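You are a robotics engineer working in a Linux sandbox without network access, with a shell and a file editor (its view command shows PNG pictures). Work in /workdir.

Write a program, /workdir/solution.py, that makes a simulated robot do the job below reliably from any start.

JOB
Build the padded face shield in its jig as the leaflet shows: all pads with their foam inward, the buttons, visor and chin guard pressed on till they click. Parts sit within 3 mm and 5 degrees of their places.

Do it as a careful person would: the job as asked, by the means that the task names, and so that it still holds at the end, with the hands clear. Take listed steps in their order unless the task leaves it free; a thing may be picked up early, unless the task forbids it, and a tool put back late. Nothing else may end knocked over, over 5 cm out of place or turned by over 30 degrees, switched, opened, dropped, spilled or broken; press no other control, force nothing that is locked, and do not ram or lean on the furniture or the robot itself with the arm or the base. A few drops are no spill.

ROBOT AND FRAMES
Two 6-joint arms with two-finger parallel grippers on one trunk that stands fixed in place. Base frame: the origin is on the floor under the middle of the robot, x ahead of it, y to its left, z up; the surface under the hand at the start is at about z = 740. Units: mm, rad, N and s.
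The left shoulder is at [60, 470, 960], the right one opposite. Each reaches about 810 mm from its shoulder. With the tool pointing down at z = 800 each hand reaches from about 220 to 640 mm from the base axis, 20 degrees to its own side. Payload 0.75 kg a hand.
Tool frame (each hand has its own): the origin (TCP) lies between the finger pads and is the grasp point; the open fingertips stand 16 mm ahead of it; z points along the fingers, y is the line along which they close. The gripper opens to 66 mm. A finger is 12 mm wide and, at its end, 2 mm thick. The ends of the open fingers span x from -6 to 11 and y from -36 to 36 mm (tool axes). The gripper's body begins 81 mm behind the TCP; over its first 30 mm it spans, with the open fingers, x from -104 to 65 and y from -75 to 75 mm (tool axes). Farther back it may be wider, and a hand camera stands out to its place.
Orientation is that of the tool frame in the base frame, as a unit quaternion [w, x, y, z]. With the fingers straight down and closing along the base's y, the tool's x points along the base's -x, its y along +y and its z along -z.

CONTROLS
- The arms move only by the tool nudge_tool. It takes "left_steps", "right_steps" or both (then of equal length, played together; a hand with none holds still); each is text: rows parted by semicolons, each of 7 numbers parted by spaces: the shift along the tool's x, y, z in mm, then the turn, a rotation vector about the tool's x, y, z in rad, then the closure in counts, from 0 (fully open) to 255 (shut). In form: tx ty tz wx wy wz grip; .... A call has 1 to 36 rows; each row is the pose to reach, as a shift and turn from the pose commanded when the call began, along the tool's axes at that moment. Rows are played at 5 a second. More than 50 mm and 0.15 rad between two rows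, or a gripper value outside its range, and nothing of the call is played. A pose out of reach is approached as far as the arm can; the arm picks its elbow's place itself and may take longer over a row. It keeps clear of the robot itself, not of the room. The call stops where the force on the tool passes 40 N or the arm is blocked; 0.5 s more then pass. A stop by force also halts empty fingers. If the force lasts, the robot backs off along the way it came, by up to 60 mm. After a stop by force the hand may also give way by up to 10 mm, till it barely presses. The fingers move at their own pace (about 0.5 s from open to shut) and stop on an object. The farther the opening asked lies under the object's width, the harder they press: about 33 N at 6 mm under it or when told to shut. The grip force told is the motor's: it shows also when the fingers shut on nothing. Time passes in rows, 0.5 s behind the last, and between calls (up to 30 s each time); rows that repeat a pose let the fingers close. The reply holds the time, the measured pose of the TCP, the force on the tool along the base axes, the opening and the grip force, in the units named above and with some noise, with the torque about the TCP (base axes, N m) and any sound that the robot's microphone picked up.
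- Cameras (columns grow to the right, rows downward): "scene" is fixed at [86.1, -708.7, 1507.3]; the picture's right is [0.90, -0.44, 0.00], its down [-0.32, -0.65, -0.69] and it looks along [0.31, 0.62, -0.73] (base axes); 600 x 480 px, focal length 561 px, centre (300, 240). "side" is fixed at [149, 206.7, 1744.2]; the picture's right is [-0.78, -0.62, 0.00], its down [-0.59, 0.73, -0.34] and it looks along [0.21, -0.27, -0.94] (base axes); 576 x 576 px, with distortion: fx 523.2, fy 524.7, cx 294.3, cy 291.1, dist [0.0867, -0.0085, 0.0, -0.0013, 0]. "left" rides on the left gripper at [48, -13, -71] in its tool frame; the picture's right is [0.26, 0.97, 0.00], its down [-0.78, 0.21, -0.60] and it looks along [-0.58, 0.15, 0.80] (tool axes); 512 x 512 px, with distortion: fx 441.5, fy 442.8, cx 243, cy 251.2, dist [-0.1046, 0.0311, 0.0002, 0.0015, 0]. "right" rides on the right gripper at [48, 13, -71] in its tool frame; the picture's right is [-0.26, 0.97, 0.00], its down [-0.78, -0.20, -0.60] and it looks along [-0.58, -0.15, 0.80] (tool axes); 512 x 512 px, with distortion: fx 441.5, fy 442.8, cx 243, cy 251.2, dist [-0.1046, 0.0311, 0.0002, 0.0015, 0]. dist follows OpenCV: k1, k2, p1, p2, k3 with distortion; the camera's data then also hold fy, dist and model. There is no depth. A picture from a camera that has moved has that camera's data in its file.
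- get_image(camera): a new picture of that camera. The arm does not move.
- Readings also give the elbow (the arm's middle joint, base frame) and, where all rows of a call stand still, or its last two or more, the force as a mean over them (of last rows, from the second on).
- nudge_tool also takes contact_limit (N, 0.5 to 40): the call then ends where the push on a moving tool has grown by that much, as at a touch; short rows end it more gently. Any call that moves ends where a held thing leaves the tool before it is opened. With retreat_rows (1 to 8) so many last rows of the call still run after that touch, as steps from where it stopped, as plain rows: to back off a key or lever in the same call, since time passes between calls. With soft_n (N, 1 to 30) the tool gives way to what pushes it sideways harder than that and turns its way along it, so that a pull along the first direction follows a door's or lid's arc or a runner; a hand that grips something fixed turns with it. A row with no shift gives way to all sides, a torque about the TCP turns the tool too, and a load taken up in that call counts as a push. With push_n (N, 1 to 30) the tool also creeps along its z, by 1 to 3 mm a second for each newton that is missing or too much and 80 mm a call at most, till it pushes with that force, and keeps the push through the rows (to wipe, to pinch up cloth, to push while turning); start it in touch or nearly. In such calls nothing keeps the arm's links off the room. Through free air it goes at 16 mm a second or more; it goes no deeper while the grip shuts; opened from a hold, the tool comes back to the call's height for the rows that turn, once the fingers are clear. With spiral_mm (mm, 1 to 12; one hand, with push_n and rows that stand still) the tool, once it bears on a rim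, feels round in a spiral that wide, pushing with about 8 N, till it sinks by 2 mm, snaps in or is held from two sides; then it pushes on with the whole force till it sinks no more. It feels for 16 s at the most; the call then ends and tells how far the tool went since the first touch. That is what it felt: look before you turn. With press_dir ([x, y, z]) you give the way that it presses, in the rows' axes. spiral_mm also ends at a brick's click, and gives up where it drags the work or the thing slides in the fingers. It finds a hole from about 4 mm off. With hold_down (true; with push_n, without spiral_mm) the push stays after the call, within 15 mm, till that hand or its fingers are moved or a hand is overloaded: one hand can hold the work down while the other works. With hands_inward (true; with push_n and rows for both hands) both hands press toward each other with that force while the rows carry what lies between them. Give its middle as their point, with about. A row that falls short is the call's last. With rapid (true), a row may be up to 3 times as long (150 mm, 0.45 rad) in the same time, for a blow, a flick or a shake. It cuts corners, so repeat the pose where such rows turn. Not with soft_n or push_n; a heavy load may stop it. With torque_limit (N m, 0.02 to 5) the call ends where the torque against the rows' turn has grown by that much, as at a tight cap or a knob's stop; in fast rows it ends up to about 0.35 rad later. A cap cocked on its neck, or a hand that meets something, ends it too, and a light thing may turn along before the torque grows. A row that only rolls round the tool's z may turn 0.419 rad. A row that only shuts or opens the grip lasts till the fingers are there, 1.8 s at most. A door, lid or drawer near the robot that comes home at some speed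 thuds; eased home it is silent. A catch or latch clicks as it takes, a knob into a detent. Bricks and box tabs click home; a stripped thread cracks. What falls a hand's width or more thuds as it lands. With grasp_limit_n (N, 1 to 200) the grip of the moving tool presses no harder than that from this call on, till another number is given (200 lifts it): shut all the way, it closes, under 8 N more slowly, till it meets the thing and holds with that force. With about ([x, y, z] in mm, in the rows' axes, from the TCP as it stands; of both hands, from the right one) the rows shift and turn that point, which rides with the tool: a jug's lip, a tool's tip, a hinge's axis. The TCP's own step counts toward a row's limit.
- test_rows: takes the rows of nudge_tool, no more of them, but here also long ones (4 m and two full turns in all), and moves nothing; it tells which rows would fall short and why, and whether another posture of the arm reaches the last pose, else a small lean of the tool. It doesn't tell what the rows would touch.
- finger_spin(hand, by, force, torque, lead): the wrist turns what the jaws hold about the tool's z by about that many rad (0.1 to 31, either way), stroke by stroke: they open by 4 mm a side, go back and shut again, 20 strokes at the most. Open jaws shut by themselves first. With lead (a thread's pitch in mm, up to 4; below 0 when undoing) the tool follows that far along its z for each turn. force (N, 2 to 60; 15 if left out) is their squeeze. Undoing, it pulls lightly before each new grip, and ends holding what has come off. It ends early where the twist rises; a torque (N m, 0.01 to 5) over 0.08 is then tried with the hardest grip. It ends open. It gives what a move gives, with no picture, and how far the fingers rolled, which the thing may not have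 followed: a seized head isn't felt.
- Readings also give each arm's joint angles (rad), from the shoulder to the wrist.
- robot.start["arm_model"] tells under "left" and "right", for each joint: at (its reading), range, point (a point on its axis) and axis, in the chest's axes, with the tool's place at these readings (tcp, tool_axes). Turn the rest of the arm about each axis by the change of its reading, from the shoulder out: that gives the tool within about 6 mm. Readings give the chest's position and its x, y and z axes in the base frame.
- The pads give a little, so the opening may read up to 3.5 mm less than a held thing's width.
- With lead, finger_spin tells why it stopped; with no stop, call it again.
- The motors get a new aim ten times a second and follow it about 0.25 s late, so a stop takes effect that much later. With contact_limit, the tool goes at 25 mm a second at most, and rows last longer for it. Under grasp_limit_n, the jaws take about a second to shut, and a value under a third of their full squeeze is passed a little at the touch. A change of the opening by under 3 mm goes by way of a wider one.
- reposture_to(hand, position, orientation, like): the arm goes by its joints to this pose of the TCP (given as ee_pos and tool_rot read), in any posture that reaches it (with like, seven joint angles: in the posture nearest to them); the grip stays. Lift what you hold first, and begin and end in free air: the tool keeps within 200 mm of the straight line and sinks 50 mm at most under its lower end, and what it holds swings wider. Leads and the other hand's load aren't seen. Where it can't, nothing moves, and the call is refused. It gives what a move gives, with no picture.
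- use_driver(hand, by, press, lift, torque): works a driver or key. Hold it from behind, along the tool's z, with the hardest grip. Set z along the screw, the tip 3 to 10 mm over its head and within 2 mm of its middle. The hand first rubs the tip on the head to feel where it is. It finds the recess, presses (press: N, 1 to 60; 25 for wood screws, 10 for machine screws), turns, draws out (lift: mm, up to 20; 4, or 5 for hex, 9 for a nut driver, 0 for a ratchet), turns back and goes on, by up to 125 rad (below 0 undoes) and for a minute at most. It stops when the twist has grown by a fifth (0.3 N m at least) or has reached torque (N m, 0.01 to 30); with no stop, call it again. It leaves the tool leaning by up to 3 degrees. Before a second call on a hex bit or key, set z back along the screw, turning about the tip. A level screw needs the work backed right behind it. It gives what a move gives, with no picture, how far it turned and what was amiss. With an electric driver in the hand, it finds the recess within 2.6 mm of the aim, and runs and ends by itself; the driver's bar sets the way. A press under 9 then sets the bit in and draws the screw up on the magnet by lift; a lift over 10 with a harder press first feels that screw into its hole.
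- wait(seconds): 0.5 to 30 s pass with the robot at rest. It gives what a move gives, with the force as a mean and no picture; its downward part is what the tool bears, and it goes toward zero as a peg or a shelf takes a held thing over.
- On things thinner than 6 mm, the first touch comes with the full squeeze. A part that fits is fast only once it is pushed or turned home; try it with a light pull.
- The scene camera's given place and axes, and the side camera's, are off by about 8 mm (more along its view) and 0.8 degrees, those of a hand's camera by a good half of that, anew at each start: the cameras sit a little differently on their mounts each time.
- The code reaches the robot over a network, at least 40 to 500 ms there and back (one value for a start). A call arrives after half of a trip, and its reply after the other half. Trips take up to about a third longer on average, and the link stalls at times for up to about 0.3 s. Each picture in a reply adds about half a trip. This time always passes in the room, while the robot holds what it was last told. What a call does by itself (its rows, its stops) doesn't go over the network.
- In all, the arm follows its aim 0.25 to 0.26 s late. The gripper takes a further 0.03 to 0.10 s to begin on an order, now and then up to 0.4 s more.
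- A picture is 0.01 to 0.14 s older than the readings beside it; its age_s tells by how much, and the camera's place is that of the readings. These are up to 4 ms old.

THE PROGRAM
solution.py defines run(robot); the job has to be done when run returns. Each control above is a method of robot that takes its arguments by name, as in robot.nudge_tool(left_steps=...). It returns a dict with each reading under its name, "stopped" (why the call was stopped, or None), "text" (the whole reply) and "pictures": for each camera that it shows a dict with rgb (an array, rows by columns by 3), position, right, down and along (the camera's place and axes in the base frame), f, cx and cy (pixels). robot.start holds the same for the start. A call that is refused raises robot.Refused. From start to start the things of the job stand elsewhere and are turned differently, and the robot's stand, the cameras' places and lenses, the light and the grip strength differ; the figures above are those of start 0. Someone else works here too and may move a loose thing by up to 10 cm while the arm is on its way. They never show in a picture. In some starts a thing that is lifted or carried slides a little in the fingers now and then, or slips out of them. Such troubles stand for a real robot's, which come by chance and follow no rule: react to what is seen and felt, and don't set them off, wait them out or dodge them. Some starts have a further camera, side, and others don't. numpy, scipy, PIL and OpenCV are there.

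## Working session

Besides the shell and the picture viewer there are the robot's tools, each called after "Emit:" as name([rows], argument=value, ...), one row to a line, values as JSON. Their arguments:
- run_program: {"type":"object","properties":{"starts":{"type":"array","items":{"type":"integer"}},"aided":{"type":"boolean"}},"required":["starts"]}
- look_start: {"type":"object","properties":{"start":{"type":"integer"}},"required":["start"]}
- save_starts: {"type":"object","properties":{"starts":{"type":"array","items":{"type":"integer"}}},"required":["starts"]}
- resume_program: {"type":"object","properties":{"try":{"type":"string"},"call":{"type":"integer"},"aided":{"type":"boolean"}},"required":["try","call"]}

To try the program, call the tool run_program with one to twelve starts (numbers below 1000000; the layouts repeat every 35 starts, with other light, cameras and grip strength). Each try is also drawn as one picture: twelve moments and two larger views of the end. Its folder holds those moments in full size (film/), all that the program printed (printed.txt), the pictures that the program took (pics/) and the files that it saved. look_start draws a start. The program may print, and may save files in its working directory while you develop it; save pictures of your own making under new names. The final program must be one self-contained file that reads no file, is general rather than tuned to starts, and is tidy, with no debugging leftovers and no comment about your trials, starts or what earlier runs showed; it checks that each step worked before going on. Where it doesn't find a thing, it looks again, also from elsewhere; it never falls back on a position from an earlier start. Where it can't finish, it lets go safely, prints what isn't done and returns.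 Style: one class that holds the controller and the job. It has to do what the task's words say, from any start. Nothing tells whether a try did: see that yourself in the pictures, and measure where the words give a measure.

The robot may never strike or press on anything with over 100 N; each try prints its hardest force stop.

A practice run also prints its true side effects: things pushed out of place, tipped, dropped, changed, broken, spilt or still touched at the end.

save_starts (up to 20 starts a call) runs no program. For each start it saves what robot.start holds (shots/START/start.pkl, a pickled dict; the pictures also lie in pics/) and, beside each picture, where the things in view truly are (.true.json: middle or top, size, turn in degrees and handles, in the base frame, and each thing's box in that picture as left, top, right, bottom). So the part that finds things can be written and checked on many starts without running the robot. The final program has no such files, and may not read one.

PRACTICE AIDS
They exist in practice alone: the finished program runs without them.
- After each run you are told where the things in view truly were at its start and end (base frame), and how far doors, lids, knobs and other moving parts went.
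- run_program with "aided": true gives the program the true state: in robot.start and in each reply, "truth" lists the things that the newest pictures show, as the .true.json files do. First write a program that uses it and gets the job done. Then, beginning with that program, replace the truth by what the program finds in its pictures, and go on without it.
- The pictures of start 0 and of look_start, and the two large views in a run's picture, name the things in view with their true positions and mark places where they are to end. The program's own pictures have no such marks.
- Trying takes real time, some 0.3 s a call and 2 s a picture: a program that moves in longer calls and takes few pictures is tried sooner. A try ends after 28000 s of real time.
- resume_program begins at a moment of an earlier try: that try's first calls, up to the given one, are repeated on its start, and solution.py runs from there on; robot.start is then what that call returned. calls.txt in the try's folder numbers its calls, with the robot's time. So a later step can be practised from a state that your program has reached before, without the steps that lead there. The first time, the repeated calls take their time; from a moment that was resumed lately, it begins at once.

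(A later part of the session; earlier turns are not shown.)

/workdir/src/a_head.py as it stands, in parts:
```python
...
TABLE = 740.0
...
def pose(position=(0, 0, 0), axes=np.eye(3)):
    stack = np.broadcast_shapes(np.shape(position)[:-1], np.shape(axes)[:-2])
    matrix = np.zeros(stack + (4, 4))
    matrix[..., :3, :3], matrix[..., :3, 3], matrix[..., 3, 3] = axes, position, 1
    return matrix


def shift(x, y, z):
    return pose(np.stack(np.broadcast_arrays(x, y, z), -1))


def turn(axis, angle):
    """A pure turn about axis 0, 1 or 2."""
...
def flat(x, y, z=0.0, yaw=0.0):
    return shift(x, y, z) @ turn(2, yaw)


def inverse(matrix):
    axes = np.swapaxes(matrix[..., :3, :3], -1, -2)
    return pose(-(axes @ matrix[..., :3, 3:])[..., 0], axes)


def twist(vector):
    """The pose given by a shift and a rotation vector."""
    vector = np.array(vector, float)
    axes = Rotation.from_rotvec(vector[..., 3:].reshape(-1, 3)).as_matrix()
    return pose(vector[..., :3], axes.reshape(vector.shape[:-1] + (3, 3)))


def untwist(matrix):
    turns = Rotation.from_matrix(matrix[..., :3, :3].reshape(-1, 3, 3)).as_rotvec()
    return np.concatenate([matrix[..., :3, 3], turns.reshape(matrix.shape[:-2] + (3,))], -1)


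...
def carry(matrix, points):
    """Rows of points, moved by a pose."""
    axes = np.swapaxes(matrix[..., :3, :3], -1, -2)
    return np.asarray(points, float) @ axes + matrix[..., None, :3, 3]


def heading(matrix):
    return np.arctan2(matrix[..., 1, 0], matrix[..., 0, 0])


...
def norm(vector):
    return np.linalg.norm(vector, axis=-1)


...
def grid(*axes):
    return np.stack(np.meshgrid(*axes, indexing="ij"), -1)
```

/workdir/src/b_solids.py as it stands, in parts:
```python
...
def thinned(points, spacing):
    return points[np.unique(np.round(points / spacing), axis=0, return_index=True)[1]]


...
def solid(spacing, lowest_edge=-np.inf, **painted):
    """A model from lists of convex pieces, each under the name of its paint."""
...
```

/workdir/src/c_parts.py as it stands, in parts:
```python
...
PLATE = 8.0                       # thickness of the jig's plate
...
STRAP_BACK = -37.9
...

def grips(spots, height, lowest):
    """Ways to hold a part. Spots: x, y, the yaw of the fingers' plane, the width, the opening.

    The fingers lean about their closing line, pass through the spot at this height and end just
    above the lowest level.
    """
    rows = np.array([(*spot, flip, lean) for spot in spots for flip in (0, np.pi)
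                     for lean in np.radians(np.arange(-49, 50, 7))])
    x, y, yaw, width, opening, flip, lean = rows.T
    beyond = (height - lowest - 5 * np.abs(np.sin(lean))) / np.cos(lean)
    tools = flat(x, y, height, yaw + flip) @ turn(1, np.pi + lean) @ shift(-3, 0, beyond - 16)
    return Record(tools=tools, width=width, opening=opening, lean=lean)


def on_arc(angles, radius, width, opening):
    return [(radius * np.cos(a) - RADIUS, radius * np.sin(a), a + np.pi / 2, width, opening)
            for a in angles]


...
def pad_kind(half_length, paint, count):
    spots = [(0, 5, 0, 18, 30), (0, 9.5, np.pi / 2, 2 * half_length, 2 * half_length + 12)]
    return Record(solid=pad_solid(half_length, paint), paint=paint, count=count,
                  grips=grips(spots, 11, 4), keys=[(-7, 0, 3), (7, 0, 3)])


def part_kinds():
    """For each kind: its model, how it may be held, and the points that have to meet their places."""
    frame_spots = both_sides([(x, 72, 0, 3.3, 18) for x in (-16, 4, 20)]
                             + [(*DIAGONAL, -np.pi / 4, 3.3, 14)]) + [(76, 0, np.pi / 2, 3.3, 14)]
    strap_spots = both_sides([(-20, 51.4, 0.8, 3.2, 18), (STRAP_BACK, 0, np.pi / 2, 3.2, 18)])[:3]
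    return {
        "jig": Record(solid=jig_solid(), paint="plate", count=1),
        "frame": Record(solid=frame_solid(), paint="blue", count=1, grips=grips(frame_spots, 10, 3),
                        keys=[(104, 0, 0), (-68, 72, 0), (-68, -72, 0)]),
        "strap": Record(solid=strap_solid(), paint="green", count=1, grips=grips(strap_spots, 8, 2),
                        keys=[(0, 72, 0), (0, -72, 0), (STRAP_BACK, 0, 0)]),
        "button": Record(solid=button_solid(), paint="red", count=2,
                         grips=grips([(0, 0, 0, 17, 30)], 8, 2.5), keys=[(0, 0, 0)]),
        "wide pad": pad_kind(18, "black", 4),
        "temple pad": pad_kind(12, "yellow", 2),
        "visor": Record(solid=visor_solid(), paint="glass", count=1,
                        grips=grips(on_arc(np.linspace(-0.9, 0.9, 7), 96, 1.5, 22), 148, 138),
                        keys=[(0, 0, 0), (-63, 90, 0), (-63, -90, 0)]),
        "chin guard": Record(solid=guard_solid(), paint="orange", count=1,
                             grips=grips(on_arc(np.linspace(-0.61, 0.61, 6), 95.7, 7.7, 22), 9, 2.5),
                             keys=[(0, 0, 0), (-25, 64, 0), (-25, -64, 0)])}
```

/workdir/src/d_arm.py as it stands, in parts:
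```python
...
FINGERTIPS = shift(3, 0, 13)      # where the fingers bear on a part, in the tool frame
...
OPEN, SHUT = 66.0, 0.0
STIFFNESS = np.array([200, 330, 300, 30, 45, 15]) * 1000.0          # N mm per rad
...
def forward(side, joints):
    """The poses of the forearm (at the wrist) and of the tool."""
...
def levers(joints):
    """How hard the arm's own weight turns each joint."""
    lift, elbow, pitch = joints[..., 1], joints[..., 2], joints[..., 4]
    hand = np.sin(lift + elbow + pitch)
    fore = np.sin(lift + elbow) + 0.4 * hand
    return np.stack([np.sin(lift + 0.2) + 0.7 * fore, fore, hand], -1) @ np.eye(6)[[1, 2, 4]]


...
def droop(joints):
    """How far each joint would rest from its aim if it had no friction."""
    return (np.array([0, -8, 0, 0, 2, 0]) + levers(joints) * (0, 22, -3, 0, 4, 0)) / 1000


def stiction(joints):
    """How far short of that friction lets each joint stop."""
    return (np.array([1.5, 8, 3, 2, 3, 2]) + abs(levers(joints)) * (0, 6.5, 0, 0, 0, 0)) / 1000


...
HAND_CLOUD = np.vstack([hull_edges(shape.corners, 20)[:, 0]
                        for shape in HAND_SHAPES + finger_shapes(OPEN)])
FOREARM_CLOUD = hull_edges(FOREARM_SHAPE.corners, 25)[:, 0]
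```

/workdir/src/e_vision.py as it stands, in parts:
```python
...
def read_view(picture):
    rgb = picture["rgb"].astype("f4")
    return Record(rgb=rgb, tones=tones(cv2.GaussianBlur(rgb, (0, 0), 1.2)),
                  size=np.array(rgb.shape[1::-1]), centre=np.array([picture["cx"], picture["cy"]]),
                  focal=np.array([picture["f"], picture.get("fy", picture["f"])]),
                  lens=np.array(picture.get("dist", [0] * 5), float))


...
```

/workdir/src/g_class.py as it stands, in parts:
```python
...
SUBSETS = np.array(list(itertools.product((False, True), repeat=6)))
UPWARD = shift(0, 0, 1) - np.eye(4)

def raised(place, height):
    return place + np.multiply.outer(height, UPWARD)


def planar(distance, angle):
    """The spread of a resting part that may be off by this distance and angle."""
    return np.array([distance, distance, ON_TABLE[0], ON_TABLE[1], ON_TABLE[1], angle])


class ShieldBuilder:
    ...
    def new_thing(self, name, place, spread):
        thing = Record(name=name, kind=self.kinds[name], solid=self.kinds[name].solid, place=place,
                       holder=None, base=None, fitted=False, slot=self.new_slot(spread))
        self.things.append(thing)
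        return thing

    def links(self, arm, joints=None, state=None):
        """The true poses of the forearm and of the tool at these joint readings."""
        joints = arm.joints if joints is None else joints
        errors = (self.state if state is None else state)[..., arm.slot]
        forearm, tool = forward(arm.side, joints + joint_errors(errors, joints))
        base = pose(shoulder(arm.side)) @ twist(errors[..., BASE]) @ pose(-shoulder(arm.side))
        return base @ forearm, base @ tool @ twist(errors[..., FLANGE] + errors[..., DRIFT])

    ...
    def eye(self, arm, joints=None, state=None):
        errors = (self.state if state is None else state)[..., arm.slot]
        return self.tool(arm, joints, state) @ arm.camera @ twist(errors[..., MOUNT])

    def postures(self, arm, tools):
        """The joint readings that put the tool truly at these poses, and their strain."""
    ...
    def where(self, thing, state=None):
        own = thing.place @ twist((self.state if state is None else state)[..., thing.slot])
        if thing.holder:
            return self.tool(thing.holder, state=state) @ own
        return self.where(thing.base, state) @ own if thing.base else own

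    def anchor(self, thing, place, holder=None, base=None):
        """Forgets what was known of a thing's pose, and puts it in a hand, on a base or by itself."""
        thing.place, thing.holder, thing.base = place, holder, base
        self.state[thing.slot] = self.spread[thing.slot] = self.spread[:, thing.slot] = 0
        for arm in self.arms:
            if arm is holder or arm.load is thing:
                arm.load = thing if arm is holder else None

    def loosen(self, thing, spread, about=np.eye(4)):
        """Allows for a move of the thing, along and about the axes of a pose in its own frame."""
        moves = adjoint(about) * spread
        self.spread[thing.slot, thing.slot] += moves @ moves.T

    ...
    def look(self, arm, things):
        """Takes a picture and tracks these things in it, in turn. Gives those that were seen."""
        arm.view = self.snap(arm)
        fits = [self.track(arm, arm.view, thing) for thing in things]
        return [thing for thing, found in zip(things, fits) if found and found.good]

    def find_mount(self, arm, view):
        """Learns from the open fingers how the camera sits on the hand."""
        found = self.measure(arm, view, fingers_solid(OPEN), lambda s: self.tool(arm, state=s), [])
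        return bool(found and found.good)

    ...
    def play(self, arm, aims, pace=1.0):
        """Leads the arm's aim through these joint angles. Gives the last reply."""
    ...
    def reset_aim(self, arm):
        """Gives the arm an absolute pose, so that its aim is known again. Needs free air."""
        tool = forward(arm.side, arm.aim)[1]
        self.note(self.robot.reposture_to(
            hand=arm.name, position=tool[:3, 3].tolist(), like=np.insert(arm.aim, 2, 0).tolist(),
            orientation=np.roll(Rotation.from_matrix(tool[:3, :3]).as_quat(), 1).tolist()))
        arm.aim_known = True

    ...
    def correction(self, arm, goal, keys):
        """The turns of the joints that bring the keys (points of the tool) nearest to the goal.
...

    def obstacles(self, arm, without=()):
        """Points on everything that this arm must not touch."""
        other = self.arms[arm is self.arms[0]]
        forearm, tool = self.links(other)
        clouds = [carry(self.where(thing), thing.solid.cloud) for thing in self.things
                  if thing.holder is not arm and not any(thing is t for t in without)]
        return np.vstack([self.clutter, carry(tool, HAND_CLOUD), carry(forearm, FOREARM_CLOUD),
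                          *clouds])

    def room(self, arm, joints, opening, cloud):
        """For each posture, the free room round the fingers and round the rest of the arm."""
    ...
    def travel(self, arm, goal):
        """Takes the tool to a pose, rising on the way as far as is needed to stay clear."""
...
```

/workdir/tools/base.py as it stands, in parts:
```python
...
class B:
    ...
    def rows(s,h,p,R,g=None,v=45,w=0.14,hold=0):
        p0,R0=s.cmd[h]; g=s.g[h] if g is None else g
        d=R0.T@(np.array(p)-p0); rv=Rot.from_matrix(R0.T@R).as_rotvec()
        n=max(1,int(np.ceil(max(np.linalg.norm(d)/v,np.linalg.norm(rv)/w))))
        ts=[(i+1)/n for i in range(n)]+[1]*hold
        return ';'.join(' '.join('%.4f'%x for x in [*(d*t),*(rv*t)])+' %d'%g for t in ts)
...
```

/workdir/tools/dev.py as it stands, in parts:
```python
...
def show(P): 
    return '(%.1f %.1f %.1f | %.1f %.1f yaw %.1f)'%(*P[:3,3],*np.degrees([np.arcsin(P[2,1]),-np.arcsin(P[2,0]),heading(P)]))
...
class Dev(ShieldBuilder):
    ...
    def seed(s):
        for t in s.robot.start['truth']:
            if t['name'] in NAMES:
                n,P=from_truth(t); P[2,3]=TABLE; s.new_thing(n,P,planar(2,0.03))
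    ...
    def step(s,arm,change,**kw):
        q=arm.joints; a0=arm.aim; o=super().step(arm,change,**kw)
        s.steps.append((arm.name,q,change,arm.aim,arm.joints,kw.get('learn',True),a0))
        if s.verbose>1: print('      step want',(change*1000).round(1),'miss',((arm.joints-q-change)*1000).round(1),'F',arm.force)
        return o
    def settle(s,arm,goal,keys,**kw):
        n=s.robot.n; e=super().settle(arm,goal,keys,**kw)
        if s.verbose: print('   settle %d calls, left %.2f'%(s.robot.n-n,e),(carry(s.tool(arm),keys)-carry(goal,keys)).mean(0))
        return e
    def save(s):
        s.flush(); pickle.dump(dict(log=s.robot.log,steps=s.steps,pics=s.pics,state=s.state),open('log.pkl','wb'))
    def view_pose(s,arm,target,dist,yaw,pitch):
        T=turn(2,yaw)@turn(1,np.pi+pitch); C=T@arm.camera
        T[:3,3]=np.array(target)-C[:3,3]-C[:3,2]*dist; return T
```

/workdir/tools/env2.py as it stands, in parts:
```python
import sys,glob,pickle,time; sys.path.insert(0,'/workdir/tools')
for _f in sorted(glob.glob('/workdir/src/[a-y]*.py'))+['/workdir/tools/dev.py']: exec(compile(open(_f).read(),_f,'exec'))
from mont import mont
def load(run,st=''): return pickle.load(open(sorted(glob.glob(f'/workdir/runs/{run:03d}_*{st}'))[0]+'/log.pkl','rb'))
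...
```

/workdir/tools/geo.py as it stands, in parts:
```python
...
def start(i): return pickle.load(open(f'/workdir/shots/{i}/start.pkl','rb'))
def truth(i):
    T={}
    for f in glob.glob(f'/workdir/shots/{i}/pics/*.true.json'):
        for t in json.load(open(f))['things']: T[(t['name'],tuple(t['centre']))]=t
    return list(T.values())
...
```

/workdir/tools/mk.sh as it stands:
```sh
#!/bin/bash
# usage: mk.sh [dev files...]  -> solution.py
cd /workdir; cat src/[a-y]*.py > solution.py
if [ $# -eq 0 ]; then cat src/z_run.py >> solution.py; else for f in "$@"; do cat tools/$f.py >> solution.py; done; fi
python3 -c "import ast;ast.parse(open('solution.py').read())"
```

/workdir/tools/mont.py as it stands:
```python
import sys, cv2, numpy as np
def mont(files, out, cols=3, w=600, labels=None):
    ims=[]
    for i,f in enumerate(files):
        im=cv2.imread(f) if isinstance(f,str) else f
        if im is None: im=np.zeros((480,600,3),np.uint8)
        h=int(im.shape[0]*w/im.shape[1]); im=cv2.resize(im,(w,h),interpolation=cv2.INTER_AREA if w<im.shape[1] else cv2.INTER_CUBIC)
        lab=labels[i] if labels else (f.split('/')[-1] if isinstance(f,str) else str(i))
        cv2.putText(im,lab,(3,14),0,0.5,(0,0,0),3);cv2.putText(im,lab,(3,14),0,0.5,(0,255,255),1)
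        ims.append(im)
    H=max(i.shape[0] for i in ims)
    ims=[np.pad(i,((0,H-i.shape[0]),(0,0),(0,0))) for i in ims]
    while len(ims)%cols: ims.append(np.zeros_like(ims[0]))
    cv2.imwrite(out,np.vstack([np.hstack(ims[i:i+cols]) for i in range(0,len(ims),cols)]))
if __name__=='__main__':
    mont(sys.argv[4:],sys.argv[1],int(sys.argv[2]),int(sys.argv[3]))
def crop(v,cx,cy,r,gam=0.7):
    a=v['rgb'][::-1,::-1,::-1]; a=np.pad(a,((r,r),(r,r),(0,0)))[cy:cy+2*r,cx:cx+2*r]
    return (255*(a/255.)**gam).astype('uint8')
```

View /workdir/start0/pics/000_scene.png

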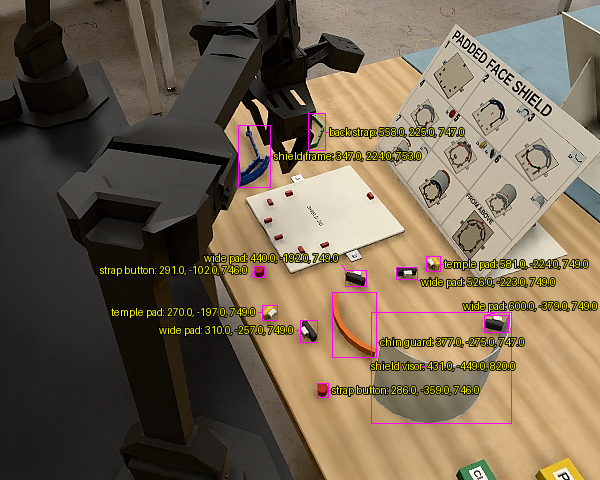

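```bash
cd /workdir; cat > /tmp/f.py <<'E'
exec(open('/workdir/tools/env2.py').read())
from scipy.optimize import least_squares
def G(side,q):
    # height gradient of points
    Q=q[:,None]+1e-5*np.eye(7,6,-1); F,T=forward(side,Q)
    zs=np.stack([carry(F,[(0,0,-300)])[...,0,2],F[...,2,3],T[...,2,3]-F[...,2,3],T[...,2,0]*200],-1)
    return -(zs[:,1:]-zs[:,:1])/1e-5/300   # n,6,4
for st in (2,5):
  R=pickle.load(open(f'/workdir/runs/014_start{st}/R.pkl','rb'))
  for hand,side in (('left',-1),('right',1)):
    r=[x for x in R if x[0]==hand]; q,a0,a,q1=[np.array([x[i] for x in r]) for i in (1,2,3,4)]
    g=G(side,q1); lv=levers(q1)
    print(st,hand)
    for j in range(6):
        X=np.c_[np.ones(len(q)),lv[:,j] if j in(1,2) else g[:,j,2] if j<5 else g[:,j,3]]
        def f(p):
            c=(a[:,j]-q[:,j])*1000+X@p[:2]; b=p[2]+p[3]*abs(X[:,1])*(j==1)
            return np.r_[(q1-q)[:,j]*1000-(c-np.clip(c,-b,b)),p[1]*0.02,p[3]*.1]
        s=least_squares(f,[0,0,3,0],loss='soft_l1',f_scale=2)
        print('  ',j,s.x,'rms',np.std(s.fun).round(2),'lever range',X[:,1].min().round(2),X[:,1].max().round(2))
E
python3 /tmp/f.py
```

```text
2 left
   0 [-0.6   0.    1.69  0.  ] rms 1.36 lever range -0.0 -0.0
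   1 [ 2.74 14.85  3.43  8.83] rms 1.44 lever range 1.08 1.67
   2 [ 6.87 -1.14  4.92  0.  ] rms 4.08 lever range 0.97 1.19
   3 [ 0.45 15.08  2.79  0.  ] rms 2.38 lever range -0.21 0.3
   4 [0.15 3.65 3.41 0.  ] rms 3.34 lever range 0.01 0.29
   5 [ -2.02 -11.3    2.16   0.  ] rms 3.13 lever range -0.23 0.12
2 right
   0 [0.09 0.   2.38 0.  ] rms 1.1 lever range -0.0 -0.0
   1 [-5.17 18.77  4.52  8.06] rms 2.1 lever range 0.98 1.67
   2 [11.66 -2.1   6.78  0.  ] rms 4.38 lever range 0.85 1.19
   3 [-0.19 16.05  3.75  0.  ] rms 2.54 lever range -0.21 0.29
   4 [-0.36  6.84  3.85  0.  ] rms 3.24 lever range -0.02 0.3
   5 [-0.88 -3.04  2.14  0.  ] rms 3.41 lever range -0.23 0.13
5 left
   0 [-0.43  0.    2.01  0.  ] rms 1.04 lever range -0.0 -0.0
   1 [8.82 9.88 2.49 9.71] rms 1.84 lever range 1.01 1.68
   2 [-2.66 10.56  5.31  0.  ] rms 4.14 lever range 0.86 1.19
   3 [-0.02 12.15  2.39  0.  ] rms 2.46 lever range -0.22 0.29
   4 [-1.22 -6.75  3.81  0.  ] rms 3.56 lever range 0.03 0.31
   5 [ -3.44 -17.84   2.45   0.  ] rms 2.95 lever range -0.23 0.13
5 right
   0 [0.75 0.   2.9  0.  ] rms 0.94 lever range -0.0 -0.0
   1 [ 2.86 12.99  2.17  9.03] rms 1.52 lever range 1.06 1.68
   2 [-15.21  23.04   7.61   0.  ] rms 3.35 lever range 0.96 1.19
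   3 [-1.26 17.34  2.81  0.  ] rms 2.73 lever range -0.21 0.29
   4 [  2.97 -19.38   3.7    0.  ] rms 3.04 lever range 0.01 0.3
   5 [-0.26  0.83  3.13  0.  ] rms 2.82 lever range -0.23 0.15
```

```bash
cd /workdir; python3 - <<'E'
s=open('src/d_arm.py').read()
s=s.replace('''    return (np.array([0, -8, 0, 0, 2, 0]) + levers(joints) * (0, 22, -3, 0, 4, 0)) / 1000
''','''    hanging = np.sin(joints[1] + joints[2]) * np.sin(joints[3]) * np.sin(joints[4])
    return np.array([0, 2 + 14 * levers(joints)[1], 8, -10 * hanging, 0, 0]) / 1000
''')
s=s.replace('''    return (np.array([1.5, 8, 3, 2, 3, 2]) + abs(levers(joints)) * (0, 6.5, 0, 0, 0, 0)) / 1000
''','''    return np.array([2, 3 + 9 * abs(levers(joints)[1]), 4.5, 2.5, 3, 2]) / 1000


def give(side, joints, force):
    """How far beyond their places the joints must aim for the fingertips to exert this force."""
    tips = (forward(side, joints + 1e-4 * np.eye(7, 6, -1))[1] @ FINGERTIPS)[:, :3, 3]
    return (tips[1:] - tips[0]) / 1e-4 @ force / STIFFNESS
''')
open('src/d_arm.py','w').write(s)
E
cat > src/h_plan.py <<'E'

    # ------------------------------------------------------------ choosing hand and grip

    def grip_costs(self, arm, kind, place, openings, cloud, wanted=True):
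        """How awkward each grip of a part is at this place; infinite where it cannot be used."""
        tools = place @ kind.grips.tools
        joints, costs = self.postures(arm, raised(tools, np.array([[0], [35], [70]])))
        costs = np.where(wanted, costs.max(0), np.inf)
        for opening in np.unique(openings):
            some = np.flatnonzero(np.isfinite(costs) & (openings == opening))
            if len(some):
                rooms = self.room(arm, joints[:, some].reshape(-1, 6), opening, cloud)
                fingers, bulk = (room.reshape(3, -1).min(0) for room in rooms)
                costs[some] += np.where((fingers > 0.5) & (bulk > 6),
                                        2 / (fingers + 1e-9) + (12 / (bulk + 1e-9)) ** 2, np.inf)
        return costs

    def direct_plans(self, thing, seat):
        plans = []
        grips = thing.kind.grips
        for arm in self.arms:
            taking = grips.cost + self.grip_costs(arm, thing.kind, self.where(thing), grips.opening,
                                                  self.obstacles(arm, arms=False))
            cloud = self.obstacles(arm, without=[thing], arms=False)
            for place in seat.places:
                costs = taking + self.grip_costs(arm, thing.kind, self.where(seat.base) @ place,
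                                                 grips.width + RELEASE, cloud, np.isfinite(taking))
                plans.append(Record(cost=costs.min(), arm=arm, grip=costs.argmin(), place=place))
        return min(plans, key=lambda plan: plan.cost)
E
python3 - <<'E'
s=open('/workdir/src/g_class.py').read()
s=s.replace('''    def obstacles(self, arm, without=()):
        """Points on everything that this arm must not touch."""
        other = self.arms[arm is self.arms[0]]
        forearm, tool = self.links(other)
        clouds = [carry(self.where(thing), thing.solid.cloud) for thing in self.things
                  if thing.holder is not arm and not any(thing is t for t in without)]
        return np.vstack([self.clutter, carry(tool, HAND_CLOUD), carry(forearm, FOREARM_CLOUD),
                          *clouds])
''','''    def other(self, arm):
        return self.arms[arm is self.arms[0]]

    def obstacles(self, arm, without=(), arms=True):
        """Points on everything that this arm must not touch."""
        forearm, tool = self.links(self.other(arm))
        clouds = [carry(self.where(thing), thing.solid.cloud) for thing in self.things
                  if thing.holder is not arm and not any(thing is t for t in without)]
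        if arms:
            clouds += [carry(tool, HAND_CLOUD), carry(forearm, FOREARM_CLOUD)]
        return np.vstack([self.clutter, *clouds])
''')
s=s.replace('''UPWARD = shift''','''RELEASE = 8.0                     # by which the fingers open to let go
UPWARD = shift''')
open('/workdir/src/g_class.py','w').write(s)
s=open('/workdir/src/c_parts.py').read()
s=s.replace('''    return Record(tools=tools, width=width, opening=opening, lean=lean)
''','''    return Record(tools=tools, width=width, opening=opening, cost=cost + (lean / 0.6) ** 2)
''').replace("x, y, yaw, width, opening, flip, lean = rows.T","x, y, yaw, width, opening, cost, flip, lean = rows.T")
s=s.replace("the width, the opening.","the width, the opening, a cost.")
s=s.replace('''a + np.pi / 2, width, opening)
''','''a + np.pi / 2, width, opening,
             3 * a * a)
''')
s=s.replace("spots = [(0, 5, 0, 18, 30), (0, 9.5, np.pi / 2, 2 * half_length, 2 * half_length + 12)]","spots = [(0, 5, 0, 18, 30, 0), (0, 9.5, np.pi / 2, 2 * half_length, 2 * half_length + 12, 2)]")
s=s.replace("(x, 72, 0, 3.3, 18) for","(x, 72, 0, 3.3, 18, 1) for").replace("-np.pi / 4, 3.3, 14)]) + [(76, 0, np.pi / 2, 3.3, 14)]","-np.pi / 4, 3.3, 14, 0)]) + [(76, 0, np.pi / 2, 3.3, 14, 0)]")
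s=s.replace("(-20, 51.4, 0.8, 3.2, 18), (STRAP_BACK, 0, np.pi / 2, 3.2, 18)","(-20, 51.4, 0.8, 3.2, 18, 1), (STRAP_BACK, 0, np.pi / 2, 3.2, 18, 0)")
s=s.replace("(0, 0, 0, 17, 30)","(0, 0, 0, 17, 30, 0)")
open('/workdir/src/c_parts.py','w').write(s)
E
cat > /tmp/f.py <<'E'
exec(open('/workdir/tools/env2.py').read())
import geo
class R0:
    Refused=Exception
    def __init__(s,i): s.start=geo.start(i); s.start['truth']=geo.truth(i)
for i in (2,5):
    b=Dev(R0(i)); b.seed(); print(len(b.things),[(t.name,show(t.place)) for t in b.things])
E
python3 /tmp/f.py; cat runs/009_start2/printed.txt | head -40
```

```text
     fingers ok  share 1.00 n 113 surprise 2.7 [-5.23 -0.54 -2.43] [-0.09  0.29  0.04]
[ 2.02 -5.77 -1.   -0.   -0.   -0.  ]
reset [ 0.  2.  5. -1. -3.  0.] [ 0.   9.5  0.5 -1.   0.5  0. ]
     fingers ok  share 1.00 n 123 surprise 1.3 [-1.98 -0.19 -2.01] [ 0.1  -0.25  0.21]
[-0.54 -2.37  0.45  0.    0.   -0.  ]
reset [ 0.  0.  9.  1. -3.  2.] [0.  7.5 2.5 1.  0.5 2. ]
(array([0.96, 0.49, 1.34, 0.  , 1.31, 0.36]), array(0.))
 pic o001_l #5 (336.7 71.2 911.2 | 0.2 -0.3 yaw 145.3) gap 66.1
     jig ok  share 0.92 n 397 surprise 1.0 [-1.29  0.58  0.14] [-0.26  1.37 -0.33]
     button ok  share 1.00 n 66 surprise 0.2 [-1.94  0.77 -0.02] [-0.   -0.01 -0.12]
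     visor ok  share 0.95 n 139 surprise 1.8 [-1.92 -0.27  0.93] [-0.12 -0.16 -0.39]
     chin guard ok  share 1.00 n 215 surprise 0.5 [ 0.68  0.35 -0.28] [-0.04  0.05  0.29]
(array([ 0.78,  0.68,  1.23,  0.02,  1.24, -0.64]), array(0.))
 pic o002_l #7 (423.9 106.1 842.9 | -0.7 -0.6 yaw 99.7) gap 66.1
     jig ok  share 0.93 n 279 surprise 1.3 [-0.64 -0.66 -1.34] [ 0.11 -0.05 -0.11]
     wide pad ok  share 0.73 n 93 surprise 0.7 [ 0.16 -0.33  0.04] [ 0.01  0.   -1.41]
     temple pad ok  share 0.62 n 86 surprise 0.8 [0.09 0.35 0.02] [ 0.01 -0.01 -1.53]
     button ok  share 1.00 n 66 surprise 0.3 [ 0.08 -0.15 -0.13] [ 0.01 -0.02 -0.01]
     visor ok  share 0.90 n 18 surprise 0.3 [ 0.28  0.18 -0.17] [0.01 0.03 0.12]
     chin guard ok  share 1.00 n 80 surprise 0.3 [ 0.14  0.11 -0.08] [-0.    0.02  0.05]
(array([0.87, 1.08, 0.45, 0.2 , 1.72, 1.07]), array(inf))
(array([ 0.91,  0.35,  1.85, -0.03,  0.65,  0.13]), array(0.17))
 pic o003_l #9 (340.6 112.8 841.0 | 0.1 16.0 yaw 133.8) gap 66.1
     jig ok  share 0.95 n 293 surprise 2.1 [-0.48 -1.8  -1.45] [ 0.07  0.14 -0.31]
     wide pad ok  share 1.00 n 119 surprise 1.1 [ 0.05  0.11 -0.17] [0.01 0.   1.77]
     button ok  share 1.00 n 66 surprise 0.0 [ 0.03 -0.03 -0.02] [-0.01 -0.    0.02]
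     visor ok  share 0.66 n 153 surprise 2.2 [-0.71 -0.13 -0.19] [-0.01  0.   -0.23]
     chin guard ok  share 0.99 n 203 surprise 11.6 [-0.41  0.06 -0.58] [-0.12  0.08 -0.06]
(array([0.85, 1.14, 0.44, 0.07, 1.77, 0.24]), array(inf))
[ 0.   -0.    0.01 -0.01 -0.02  0.01  0.    0.   -0.   -0.14 -1.52  0.66  0.   -0.01 -0.    0.29 -0.12 -0.49 -0.01 -0.   -0.    0.24  0.03 -0.19 -0.   -0.   -0.    1.99 -5.79 -1.01 -0.   -0.   -0.  ] (462.4 29.7 740.1 | 0.1 0.0 yaw 0.1)
(array([0.83, 0.7 , 1.4 , 0.02, 1.06, 0.01]), array(0.))
      step want [ -0.   49.5  19.6  15.2 -91.5  -9.1] miss [  0.   14.5  13.4   4.8 -11.5  -4.9] F [ 1.3 -1.   4.1]
      step want [ -0.  -21.5  -0.   -4.6  -5.7   4.8] miss [ 0.  20.5  0.  -4.4  2.7  3.2] F [ 5.9 -7.4 -5.8]
      step want [ -0.  -20.5  -0.    4.4  -2.6  -3.2] miss [ 0.  -0.5  0.  -1.4  2.6 -4.8] F [ 4.4 -4.1 -6.1]
      step want [-0.  -0.   0.   1.4 -2.3  4.8] miss [ 0.   0.   3.   2.6 -8.7  0.2] F [ 5.  -5.2 -1.5]
      step want [-0.  -0.  -0.  -2.6  3.6 -0. ] miss [ 0.   0.   0.  -2.4  2.4  3. ] F [ 0.5  0.1 -0.6]
      step want [-0.   0.  -0.   2.4 -2.4 -3.2] miss [ 0.   0.   0.  -2.4  2.4  5.2] F [ 2.3 -2.6 -0.9]
      step want [-0.  -0.   0.   2.4 -2.4 -5.2] miss [ 0.  -2.   0.   4.6  0.4 -6.8] F [ 5.3 -5.7 -0.5]
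      step want [-0.   1.2  0.  -4.6 -0.   6.8] miss [ 0.  -1.2  0.   4.6  0.   0.2] F [ 0.9 -1.5  2.6]
   settle 8 calls, left 1.01 [-0.39 -0.7   0.47]Traceback (most recent call last):
  File "/tmp/f.py", line 1, in <module>
    exec(open('/workdir/tools/env2.py').read())
    ~~~~^^^^^^^^^^^^^^^^^^^^^^^^^^^^^^^^^^^^^^^
  File "<string>", line 2, in <module>
  File "/workdir/src/h_plan.py", line 4
    def grip_costs(self, arm, kind, place, openings, cloud, wanted=True):
IndentationError: unexpected indent
```

```bash
cd /workdir; python3 - <<'E'
s=open('/workdir/tools/env2.py').read()
s=s.replace("for _f in sorted(glob.glob('/workdir/src/[a-y]*.py'))+['/workdir/tools/dev.py']: exec(compile(open(_f).read(),_f,'exec'))",
"_src=''.join(open(_f).read() for _f in sorted(glob.glob('/workdir/src/[a-y]*.py'))+['/workdir/tools/dev.py']); open('/tmp/all.py','w').write(_src); exec(compile(_src,'/tmp/all.py','exec'))")
open('/workdir/tools/env2.py','w').write(s)
E
cat > src/i_hand.py <<'E'

    # ------------------------------------------------------------ taking and putting

    def park(self, arm):
        self.travel(arm, flat(300, -450 * arm.side, 1050) @ turn(1, np.pi))

    def nearby(self, arm, *first):
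        """The things to track in a picture of this hand: the given ones, then others in view."""
        return list(first) + [t for t in self.things if not any(t is f for f in first)
                              and norm(self.where(t)[:3, 3] - self.tool(arm)[:3, 3]) < 170]

    def pick(self, arm, thing, grip):
        grips = thing.kind.grips
        held = grips.tools[grip]
        arm.opening = grips.opening[grip]
        self.travel(arm, raised(self.where(thing) @ held, 40))
        self.loosen(thing, planar(1, 0.02))
        self.look(arm, self.nearby(arm, thing))
        for height in (20, 8, 0):
            self.settle(arm, raised(self.where(thing) @ held, height), FINGERTIPS[None, :3, 3],
                        tolerance=1.0, rounds=3 if height else 2)
        self.look(arm, [thing])
        off = untwist(inverse(held) @ inverse(self.where(thing)) @ self.tool(arm))
        self.fingers(arm, SHUT)
        print("off", off[:3], np.degrees(off[3:]), "gap", arm.gap)
        self.anchor(thing, inverse(held @ twist(off * (1, 0, 1, 0, 1, 0))), holder=arm)
        self.loosen(thing, (0.7, 0.7, 0.7, 0.02, 0.04, 0.02), held @ FINGERTIPS)
        self.travel(arm, raised(self.tool(arm), 40))
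        self.look(arm, self.nearby(arm, thing))

    def put(self, arm, thing, seat, place):
        def hold():
            return inverse(self.where(thing)) @ self.tool(arm)

        def goal(height):
            return raised(self.where(seat.base) @ place @ hold(), height)

        def keys():
            return carry(inverse(hold()), thing.kind.keys)

        def status(tag):
            print("     ", tag, show(inverse(self.where(seat.base) @ place) @ self.where(thing)),
                  "F", arm.force, "gap", arm.gap)

        self.travel(arm, goal(seat.entry + 25))
        self.loosen(thing, (0.3, 0.1, 0.3, 0.003, 0.02, 0.003), hold() @ FINGERTIPS)
        self.look(arm, self.nearby(arm, thing, seat.base))
        for height in (14, 7):
            self.settle(arm, goal(seat.entry + height), keys(), 1.0, 2)
        self.look(arm, self.nearby(arm, thing, seat.base))
        self.settle(arm, goal(seat.entry + 2.5), keys())
        self.look(arm, self.nearby(arm, thing, seat.base))
        status("entry")
        for height in np.linspace(seat.entry, 0, int(seat.entry / 2.5) + 2):
            self.step(arm, self.correction(arm, goal(height), keys())[0])
            status("h %.1f" % height)
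        self.look(arm, self.nearby(arm, thing, seat.base))
        rest = arm.aim
        for force in np.arange(4, seat.force + 1, 4):
            reply = self.play(arm, [rest + give(arm.side, arm.joints, (0, 0, -force))], 0.4)
            status("F %.0f" % force)
            if "click" in reply["text"] or reply["stopped"]:
                break
        self.look(arm, self.nearby(arm, thing, seat.base))
        self.play(arm, [arm.joints - droop(arm.joints)])
        status("relieved")
        now = inverse(self.where(seat.base)) @ self.where(thing)
        self.fingers(arm, arm.gap + RELEASE + 2)
        self.anchor(thing, now, base=seat.base)
        self.loosen(thing, (1, 1, 1, 0.02, 0.02, 0.02))
        self.look(arm, self.nearby(arm, thing, seat.base))
        status("open")
        self.step(arm, self.postures(arm, raised(self.tool(arm), 35))[0] - arm.joints)
        self.look(arm, self.nearby(arm, thing, seat.base))
        status("end")
E
cat > tools/x4.py <<'E'
def seats(jig,frame,strap,visor):
    def S(name,base,places,entry,force): return Record(name=name,base=base,places=places,entry=entry,force=force)
    r=[S('frame',jig,[shift(-1.5,0,PLATE)],8,8),S('strap',frame,[shift(-68,0,7.8)],19,8)]
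    r+=[S('button',frame,[flat(-68,y,19.8,a) for a in np.arange(12)*np.pi/12],7,28) for y in (72,-72)]
    r+=[S('wide pad',frame,[flat(*p)],12,12) for p in ((76,0,.5,np.pi/2),(55,51,.5,3*np.pi/4),(55,-51,.5,np.pi/4))]
    r+=[S('wide pad',strap,[flat(STRAP_BACK,0,-3.5,-np.pi/2)],12,12)]
    r+=[S('temple pad',frame,[flat(*p)],12,12) for p in ((4,72,.5,np.pi),(4,-72,.5,0))]
    r+=[S('visor',frame,[shift(100.4,0,3)],14.5,28),S('chin guard',visor,[shift(0,0,152)],8,28)]
    return r
JIGS={2:(462.5,30)}
def run(robot):
    b=Dev(robot); b.verbose=1
    try:
        L,R=b.arms
        for a in b.arms:
            b.find_mount(a,read_view(robot.start['pictures'][a.name])); b.reset_aim(a)
        b.seed(); jig=b.new_thing('jig',flat(462,30,TABLE),planar(4,0.01))
        b.verbose=0
        for A in (R,L):
            b.park(b.other(A))
            for d,yaw,p in ((300,0.6*A.side,0),(220,1.4*A.side,0),(260,0.8*A.side,-0.3)):
                T=b.view_pose(A,(440,30-20*A.side,748),d,yaw,p)
                if b.postures(A,T)[1]<9: b.travel(A,T); b.look(A,[jig]+b.things[:-1])
        b.verbose=1
        one=lambda n:next(t for t in b.things if t.name==n)
        for seat in seats(jig,one('frame'),one('strap'),one('visor')):
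            plans=[(b.direct_plans(t,seat),t) for t in b.things if t.name==seat.name and not t.fitted]
            plan,t=min(plans,key=lambda p:p[0].cost)
            print('=====',seat.name,plan.arm.name,'cost',plan.cost,'grip',plan.grip,'call',b.robot.n)
            if not np.isfinite(plan.cost): continue
            b.park(b.other(plan.arm))
            b.pick(plan.arm,t,plan.grip); b.put(plan.arm,t,seat,plan.place); t.fitted=True
            if not plan.arm.aim_known: b.reset_aim(plan.arm)
    finally: b.save()
E
cat > /tmp/f.py <<'E'
exec(open('/workdir/tools/env2.py').read())
exec(open('/workdir/tools/x4.py').read())
import geo
class R0:
    Refused=Exception
    def __init__(s,i): s.start=geo.start(i); s.start['truth']=geo.truth(i)
for i in (2,):
    b=Dev(R0(i)); b.seed(); jig=b.new_thing('jig',flat(462,30,TABLE),planar(4,0.01))
    one=lambda n:next(t for t in b.things if t.name==n)
    for seat in seats(jig,one('frame'),one('strap'),one('visor')):
        t0=time.time()
        plans=[(b.direct_plans(t,seat),t) for t in b.things if t.name==seat.name and not t.fitted]
        plan,t=min(plans,key=lambda p:p[0].cost)
        print(seat.name,plan.arm.name,plan.cost,plan.grip,plan.grip%15*7-49,time.time()-t0)
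        b.anchor(t,plan.place,base=seat.base); t.fitted=True
E
python3 /tmp/f.py
```

```text
frame left 1.3150306402661618 95 -14 0.5117435455322266
strap left 0.8496338424762766 52 0 0.09493756294250488
button left 1.0519336598677107 22 0 0.4424705505371094
button right 1.0519336598677187 7 0 0.19196319580078125
wide pad left inf 0 -49 0.42064452171325684
wide pad left inf 0 -49 0.27892398834228516
wide pad right 2.4353956095103264 4 -21 0.1795957088470459
wide pad right 1.0634663764334866 8 7 0.12260866165161133
temple pad left inf 0 -49 0.19344401359558105
temple pad right 1.2267405328345544 24 14 0.09290456771850586
visor right 4.263975482171523 3 -28 0.014658689498901367
chin guard right 5.682141804119666 31 -42 0.03655290603637695
```

```bash
cd /workdir; cat > src/h_plan.py <<'E'

    # ------------------------------------------------------------ choosing hand and grip

    def grip_costs(self, arm, thing, place, taking):
        """How awkward it is to take or leave a part at this place, with each of its grips.

        Gives the costs, infinite for what cannot be done, and the tool's poses in the part's frame.
        """
        grips = thing.kind.grips
        cloud = self.obstacles(arm, without=thing, arms=False)
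        cloud = np.vstack([cloud, carry(place, thing.solid.cloud)])
        openings = grips.opening if taking else grips.width + RELEASE
        joints, costs = self.postures(arm, raised(place @ grips.tools, APPROACH))
        costs = costs.max(0)
        for opening in np.unique(openings):
            some = np.isfinite(costs) & (openings == opening)
            if some.any():
                rooms = self.room(arm, joints[:, some].reshape(-1, 6), opening, cloud)
                fingers, bulk = (room.reshape(len(APPROACH), -1).min(0) for room in rooms)
                costs[some] += np.where((fingers > 0.5) & (bulk > 6),
                                        2 / (fingers + 1e-9) + (12 / (bulk + 1e-9)) ** 2, np.inf)
        return costs.min(0) + grips.cost / 2, grips.tools[costs.argmin(0), np.arange(len(openings))]

    def plan(self, thing, start, end):
        """The best way to carry a part from one pose to another in one grip."""
        plans = []
        for arm in self.arms:
            taking, held = self.grip_costs(arm, thing, start, True)
            leaving, left = self.grip_costs(arm, thing, end, False)
            best = np.argmin(taking + leaving)
            plans.append(Record(cost=(taking + leaving)[best], arm=arm, held=held[best],
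                                width=thing.kind.grips.width[best],
                                opening=thing.kind.grips.opening[best],
                                spin=left[best] @ inverse(held[best])))
        return min(plans, key=lambda plan: plan.cost)

    def free_places(self, thing):
        """Poses on the bare table where a part may be set down."""
        middle = thing.solid.hull.corners.mean(0) * (1, 1, 0)
        places = flat(*self.bare.T[..., None], TABLE, np.arange(12) * np.pi / 6).reshape(-1, 4, 4)
        places = places @ pose(-middle)
        outline = thinned(thing.solid.cloud * (1, 1, 0), 15)
        taken = np.vstack([self.obstacles(self.arms[0], without=thing, arms=False),
                           carry(self.where(self.jig), grid(*PLATE_GRID).reshape(-1, 3))])
        points = carry(places, outline)[..., :2]
        free = cKDTree(taken[:, :2]).query(points, distance_upper_bound=25)[0].min(1) > 24
        return places[free & (cKDTree(self.bare).query(points)[0].max(1) < 25)]

    def stopover(self, thing, end):
        """The best place to set a part down and take it anew on its way, and what that costs."""
        start, places, grips = self.where(thing), self.free_places(thing), thing.kind.grips
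        totals = 0.002 * (norm(places[:, :3, 3] - start[:3, 3]) + norm(places[:, :3, 3] - end[:3, 3]))
        for place, taking in ((start, True), (end, False)):
            legs = []
            for arm in self.arms:
                costs = self.grip_costs(arm, thing, place, taking)[0]
                some = np.argsort(costs)[:10]
                tools = places[:, None, None] @ grips.tools[::2, some]
                legs.append((self.postures(arm, tools)[1] + costs[some] + grips.cost[some] / 2).min((1, 2)))
            totals = totals + np.min(legs, 0)
        options = [(self.plan(thing, start, place).cost + self.plan(thing, place, end).cost, place)
                   for place in places[np.argsort(totals)[:40:8]]]
        return min(options, key=lambda option: option[0], default=(np.inf, None))
E
python3 - <<'E'
s=open('/workdir/src/g_class.py').read()
s=s.replace("def obstacles(self, arm, without=(), arms=True):","def obstacles(self, arm, without=None, arms=True):")
s=s.replace("if thing.holder is not arm and not any(thing is t for t in without)]","if thing.holder is not arm and thing is not without]")
s=s.replace('''UPWARD = shift''','''APPROACH = np.array([0, 35, 70])[:, None, None]     # heights at which a grip is checked
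PLATE_GRID = np.linspace(-120, 120, 13), np.linspace(-120, 120, 13), [0]
UPWARD = shift''')
open('/workdir/src/g_class.py','w').write(s)
s=open('/workdir/src/c_parts.py').read()
s=s.replace("def grips(spots, height, lowest):","def grips(spots, height, lowest, spins=(0,)):")
s=s.replace("    above the lowest level.\n","    above the lowest level. A round part may be held at any of the spins about its axis.\n")
s=s.replace("return Record(tools=tools, width=width, opening=opening, cost=cost + (lean / 0.6) ** 2)","return Record(tools=turn(2, np.array(spins))[:, None] @ tools, width=width, opening=opening,\n                  cost=cost + (lean / 0.6) ** 2)")
s=s.replace("8, 2.5), keys=[(0, 0, 0)]","8, 2.5, np.arange(6) * np.pi / 6),\n                         keys=[(0, 0, 0)]")
open('/workdir/src/c_parts.py','w').write(s)
s=open('/workdir/src/i_hand.py').read()
s=s.replace('''    def pick(self, arm, thing, grip):
        grips = thing.kind.grips
        held = grips.tools[grip]
        arm.opening = grips.opening[grip]
''','''    def pick(self, thing, plan):
        arm, held = plan.arm, plan.held
        self.park(self.other(arm))
        arm.opening = plan.opening
''')
s=s.replace('''    def put(self, arm''','''    def set_down(self, arm, thing, place):
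        def goal(height):
            return raised(place @ inverse(self.where(thing)) @ self.tool(arm), height)

        self.travel(arm, goal(25))
        self.look(arm, self.nearby(arm, thing))
        for height in (12, 4, 0, -1):
            self.settle(arm, goal(height), FINGERTIPS[None, :3, 3], 0.3, 1)
        now = self.where(thing)
        self.fingers(arm, arm.gap + RELEASE + 2)
        self.anchor(thing, flat(*now[:2, 3], TABLE, heading(now)))
        self.loosen(thing, planar(2, 0.04))
        self.step(arm, self.postures(arm, raised(self.tool(arm), 35))[0] - arm.joints)
        self.look(arm, self.nearby(arm, thing))

    def put(self, arm''')
open('/workdir/src/i_hand.py','w').write(s)
E
cat > tools/x4.py <<'E'
def seats(jig,frame,strap,visor):
    def S(name,base,place,entry,force): return Record(name=name,base=base,place=place,entry=entry,force=force)
    r=[S('frame',jig,shift(-1.5,0,PLATE),8,8),S('strap',frame,shift(-68,0,7.8),19,8)]
    r+=[S('button',frame,flat(-68,y,19.8),7,28) for y in (72,-72)]
    r+=[S('wide pad',frame,flat(*p),12,12) for p in ((76,0,.5,np.pi/2),(55,51,.5,3*np.pi/4),(55,-51,.5,np.pi/4))]
    r+=[S('wide pad',strap,flat(STRAP_BACK,0,-3.5,-np.pi/2),12,12)]
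    r+=[S('temple pad',frame,flat(*p),12,12) for p in ((4,72,.5,np.pi),(4,-72,.5,0))]
    r+=[S('visor',frame,shift(100.4,0,3),14.5,28),S('chin guard',visor,shift(0,0,152),8,28)]
    return r
def run(robot):
    b=Dev(robot); b.verbose=1
    b.bare=grid(np.arange(235,600,25.),np.arange(-400,400,25.)).reshape(-1,2)
    try:
        L,R=b.arms
        for a in b.arms:
            b.find_mount(a,read_view(robot.start['pictures'][a.name])); b.reset_aim(a)
        b.seed(); b.jig=jig=b.new_thing('jig',flat(462,30,TABLE),planar(4,0.01))
        b.verbose=0
        for A in (R,L):
            b.park(b.other(A))
            for d,yaw,p in ((300,0.6*A.side,0),(220,1.4*A.side,0),(260,0.8*A.side,-0.3)):
                T=b.view_pose(A,(440,30-20*A.side,748),d,yaw,p)
                if b.postures(A,T)[1]<9: b.travel(A,T); b.look(A,[jig]+b.things[:-1])
        b.verbose=1
        one=lambda n:next(t for t in b.things if t.name==n)
        for seat in seats(jig,one('frame'),one('strap'),one('visor')):
            end=b.where(seat.base)@seat.place
            plans=[(b.plan(t,b.where(t),end),t) for t in b.things if t.name==seat.name and not t.fitted]
            plan,t=min(plans,key=lambda p:p[0].cost)
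            print('=====',seat.name,plan.arm.name,'cost',plan.cost,'call',b.robot.n)
            if not np.isfinite(plan.cost):
                c,place=b.stopover(t,end); print('stopover',c,show(place))
                plan=b.plan(t,b.where(t),place); b.pick(t,plan); b.set_down(plan.arm,t,place@plan.spin)
                plan=b.plan(t,b.where(t),end)
            b.pick(t,plan); b.put(plan.arm,t,seat,seat.place@plan.spin); t.fitted=True
            if not plan.arm.aim_known: b.reset_aim(plan.arm)
    finally: b.save()
E
cat > /tmp/f.py <<'E'
exec(open('/workdir/tools/env2.py').read())
exec(open('/workdir/tools/x4.py').read())
import geo
class R0:
    Refused=Exception
    def __init__(s,i): s.start=geo.start(i); s.start['truth']=geo.truth(i)
for i in (2,):
    b=Dev(R0(i)); b.seed(); b.jig=jig=b.new_thing('jig',flat(462,30,TABLE),planar(4,0.01))
    b.bare=grid(np.arange(235,600,25.),np.arange(-400,400,25.)).reshape(-1,2)
    one=lambda n:next(t for t in b.things if t.name==n)
    for seat in seats(jig,one('frame'),one('strap'),one('visor')):
        t0=time.time(); end=b.where(seat.base)@seat.place
        plans=[(b.plan(t,b.where(t),end),t) for t in b.things if t.name==seat.name and not t.fitted]
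        plan,t=min(plans,key=lambda p:p[0].cost)
        print(seat.name,plan.arm.name,plan.cost,np.degrees(np.arcsin(plan.held[2,0])),time.time()-t0)
        if not np.isfinite(plan.cost):
            c,place=b.stopover(t,end); print('stopover',c,show(place),time.time()-t0)
        b.anchor(t,seat.place,base=seat.base); t.fitted=True
E
python3 /tmp/f.py; tools/mk.sh dev x4
```

```text
frame left 1.8059097431800009 -14.0 0.8782508373260498
strap left 1.1788127351981041 -7.016709298534876e-15 0.37721800804138184
button left 1.166143746698216 -7.016709298534876e-15 1.3905279636383057
button right 1.1621933599817582 -7.016709298534876e-15 0.7251121997833252
wide pad left inf -49.000000000000014 0.5072259902954102
stopover 5.657497084706312 (287.6 -95.6 740.0 | 0.0 -0.0 yaw 150.0) 3.116792678833008
wide pad left inf -49.000000000000014 0.3050365447998047
stopover 2.992357673375627 (315.1 -50.0 740.0 | 0.0 -0.0 yaw 90.0) 2.77785587310791
wide pad right 2.4353956095103264 -20.999999999999996 0.26516103744506836
wide pad right 1.286503382287108 6.99999999999999 0.3624699115753174
temple pad left inf -49.000000000000014 0.6385157108306885
stopover 2.3816295221526977 (287.6 -29.6 740.0 | 0.0 -0.0 yaw 30.0) 5.4399285316467285
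temple pad right 1.4252528749566986 13.999999999999988 0.2701904773712158
visor right 4.694486932413115 -27.999999999999996 0.05381894111633301
chin guard right 6.045052934654972 -42.000000000000014 0.09069681167602539
```

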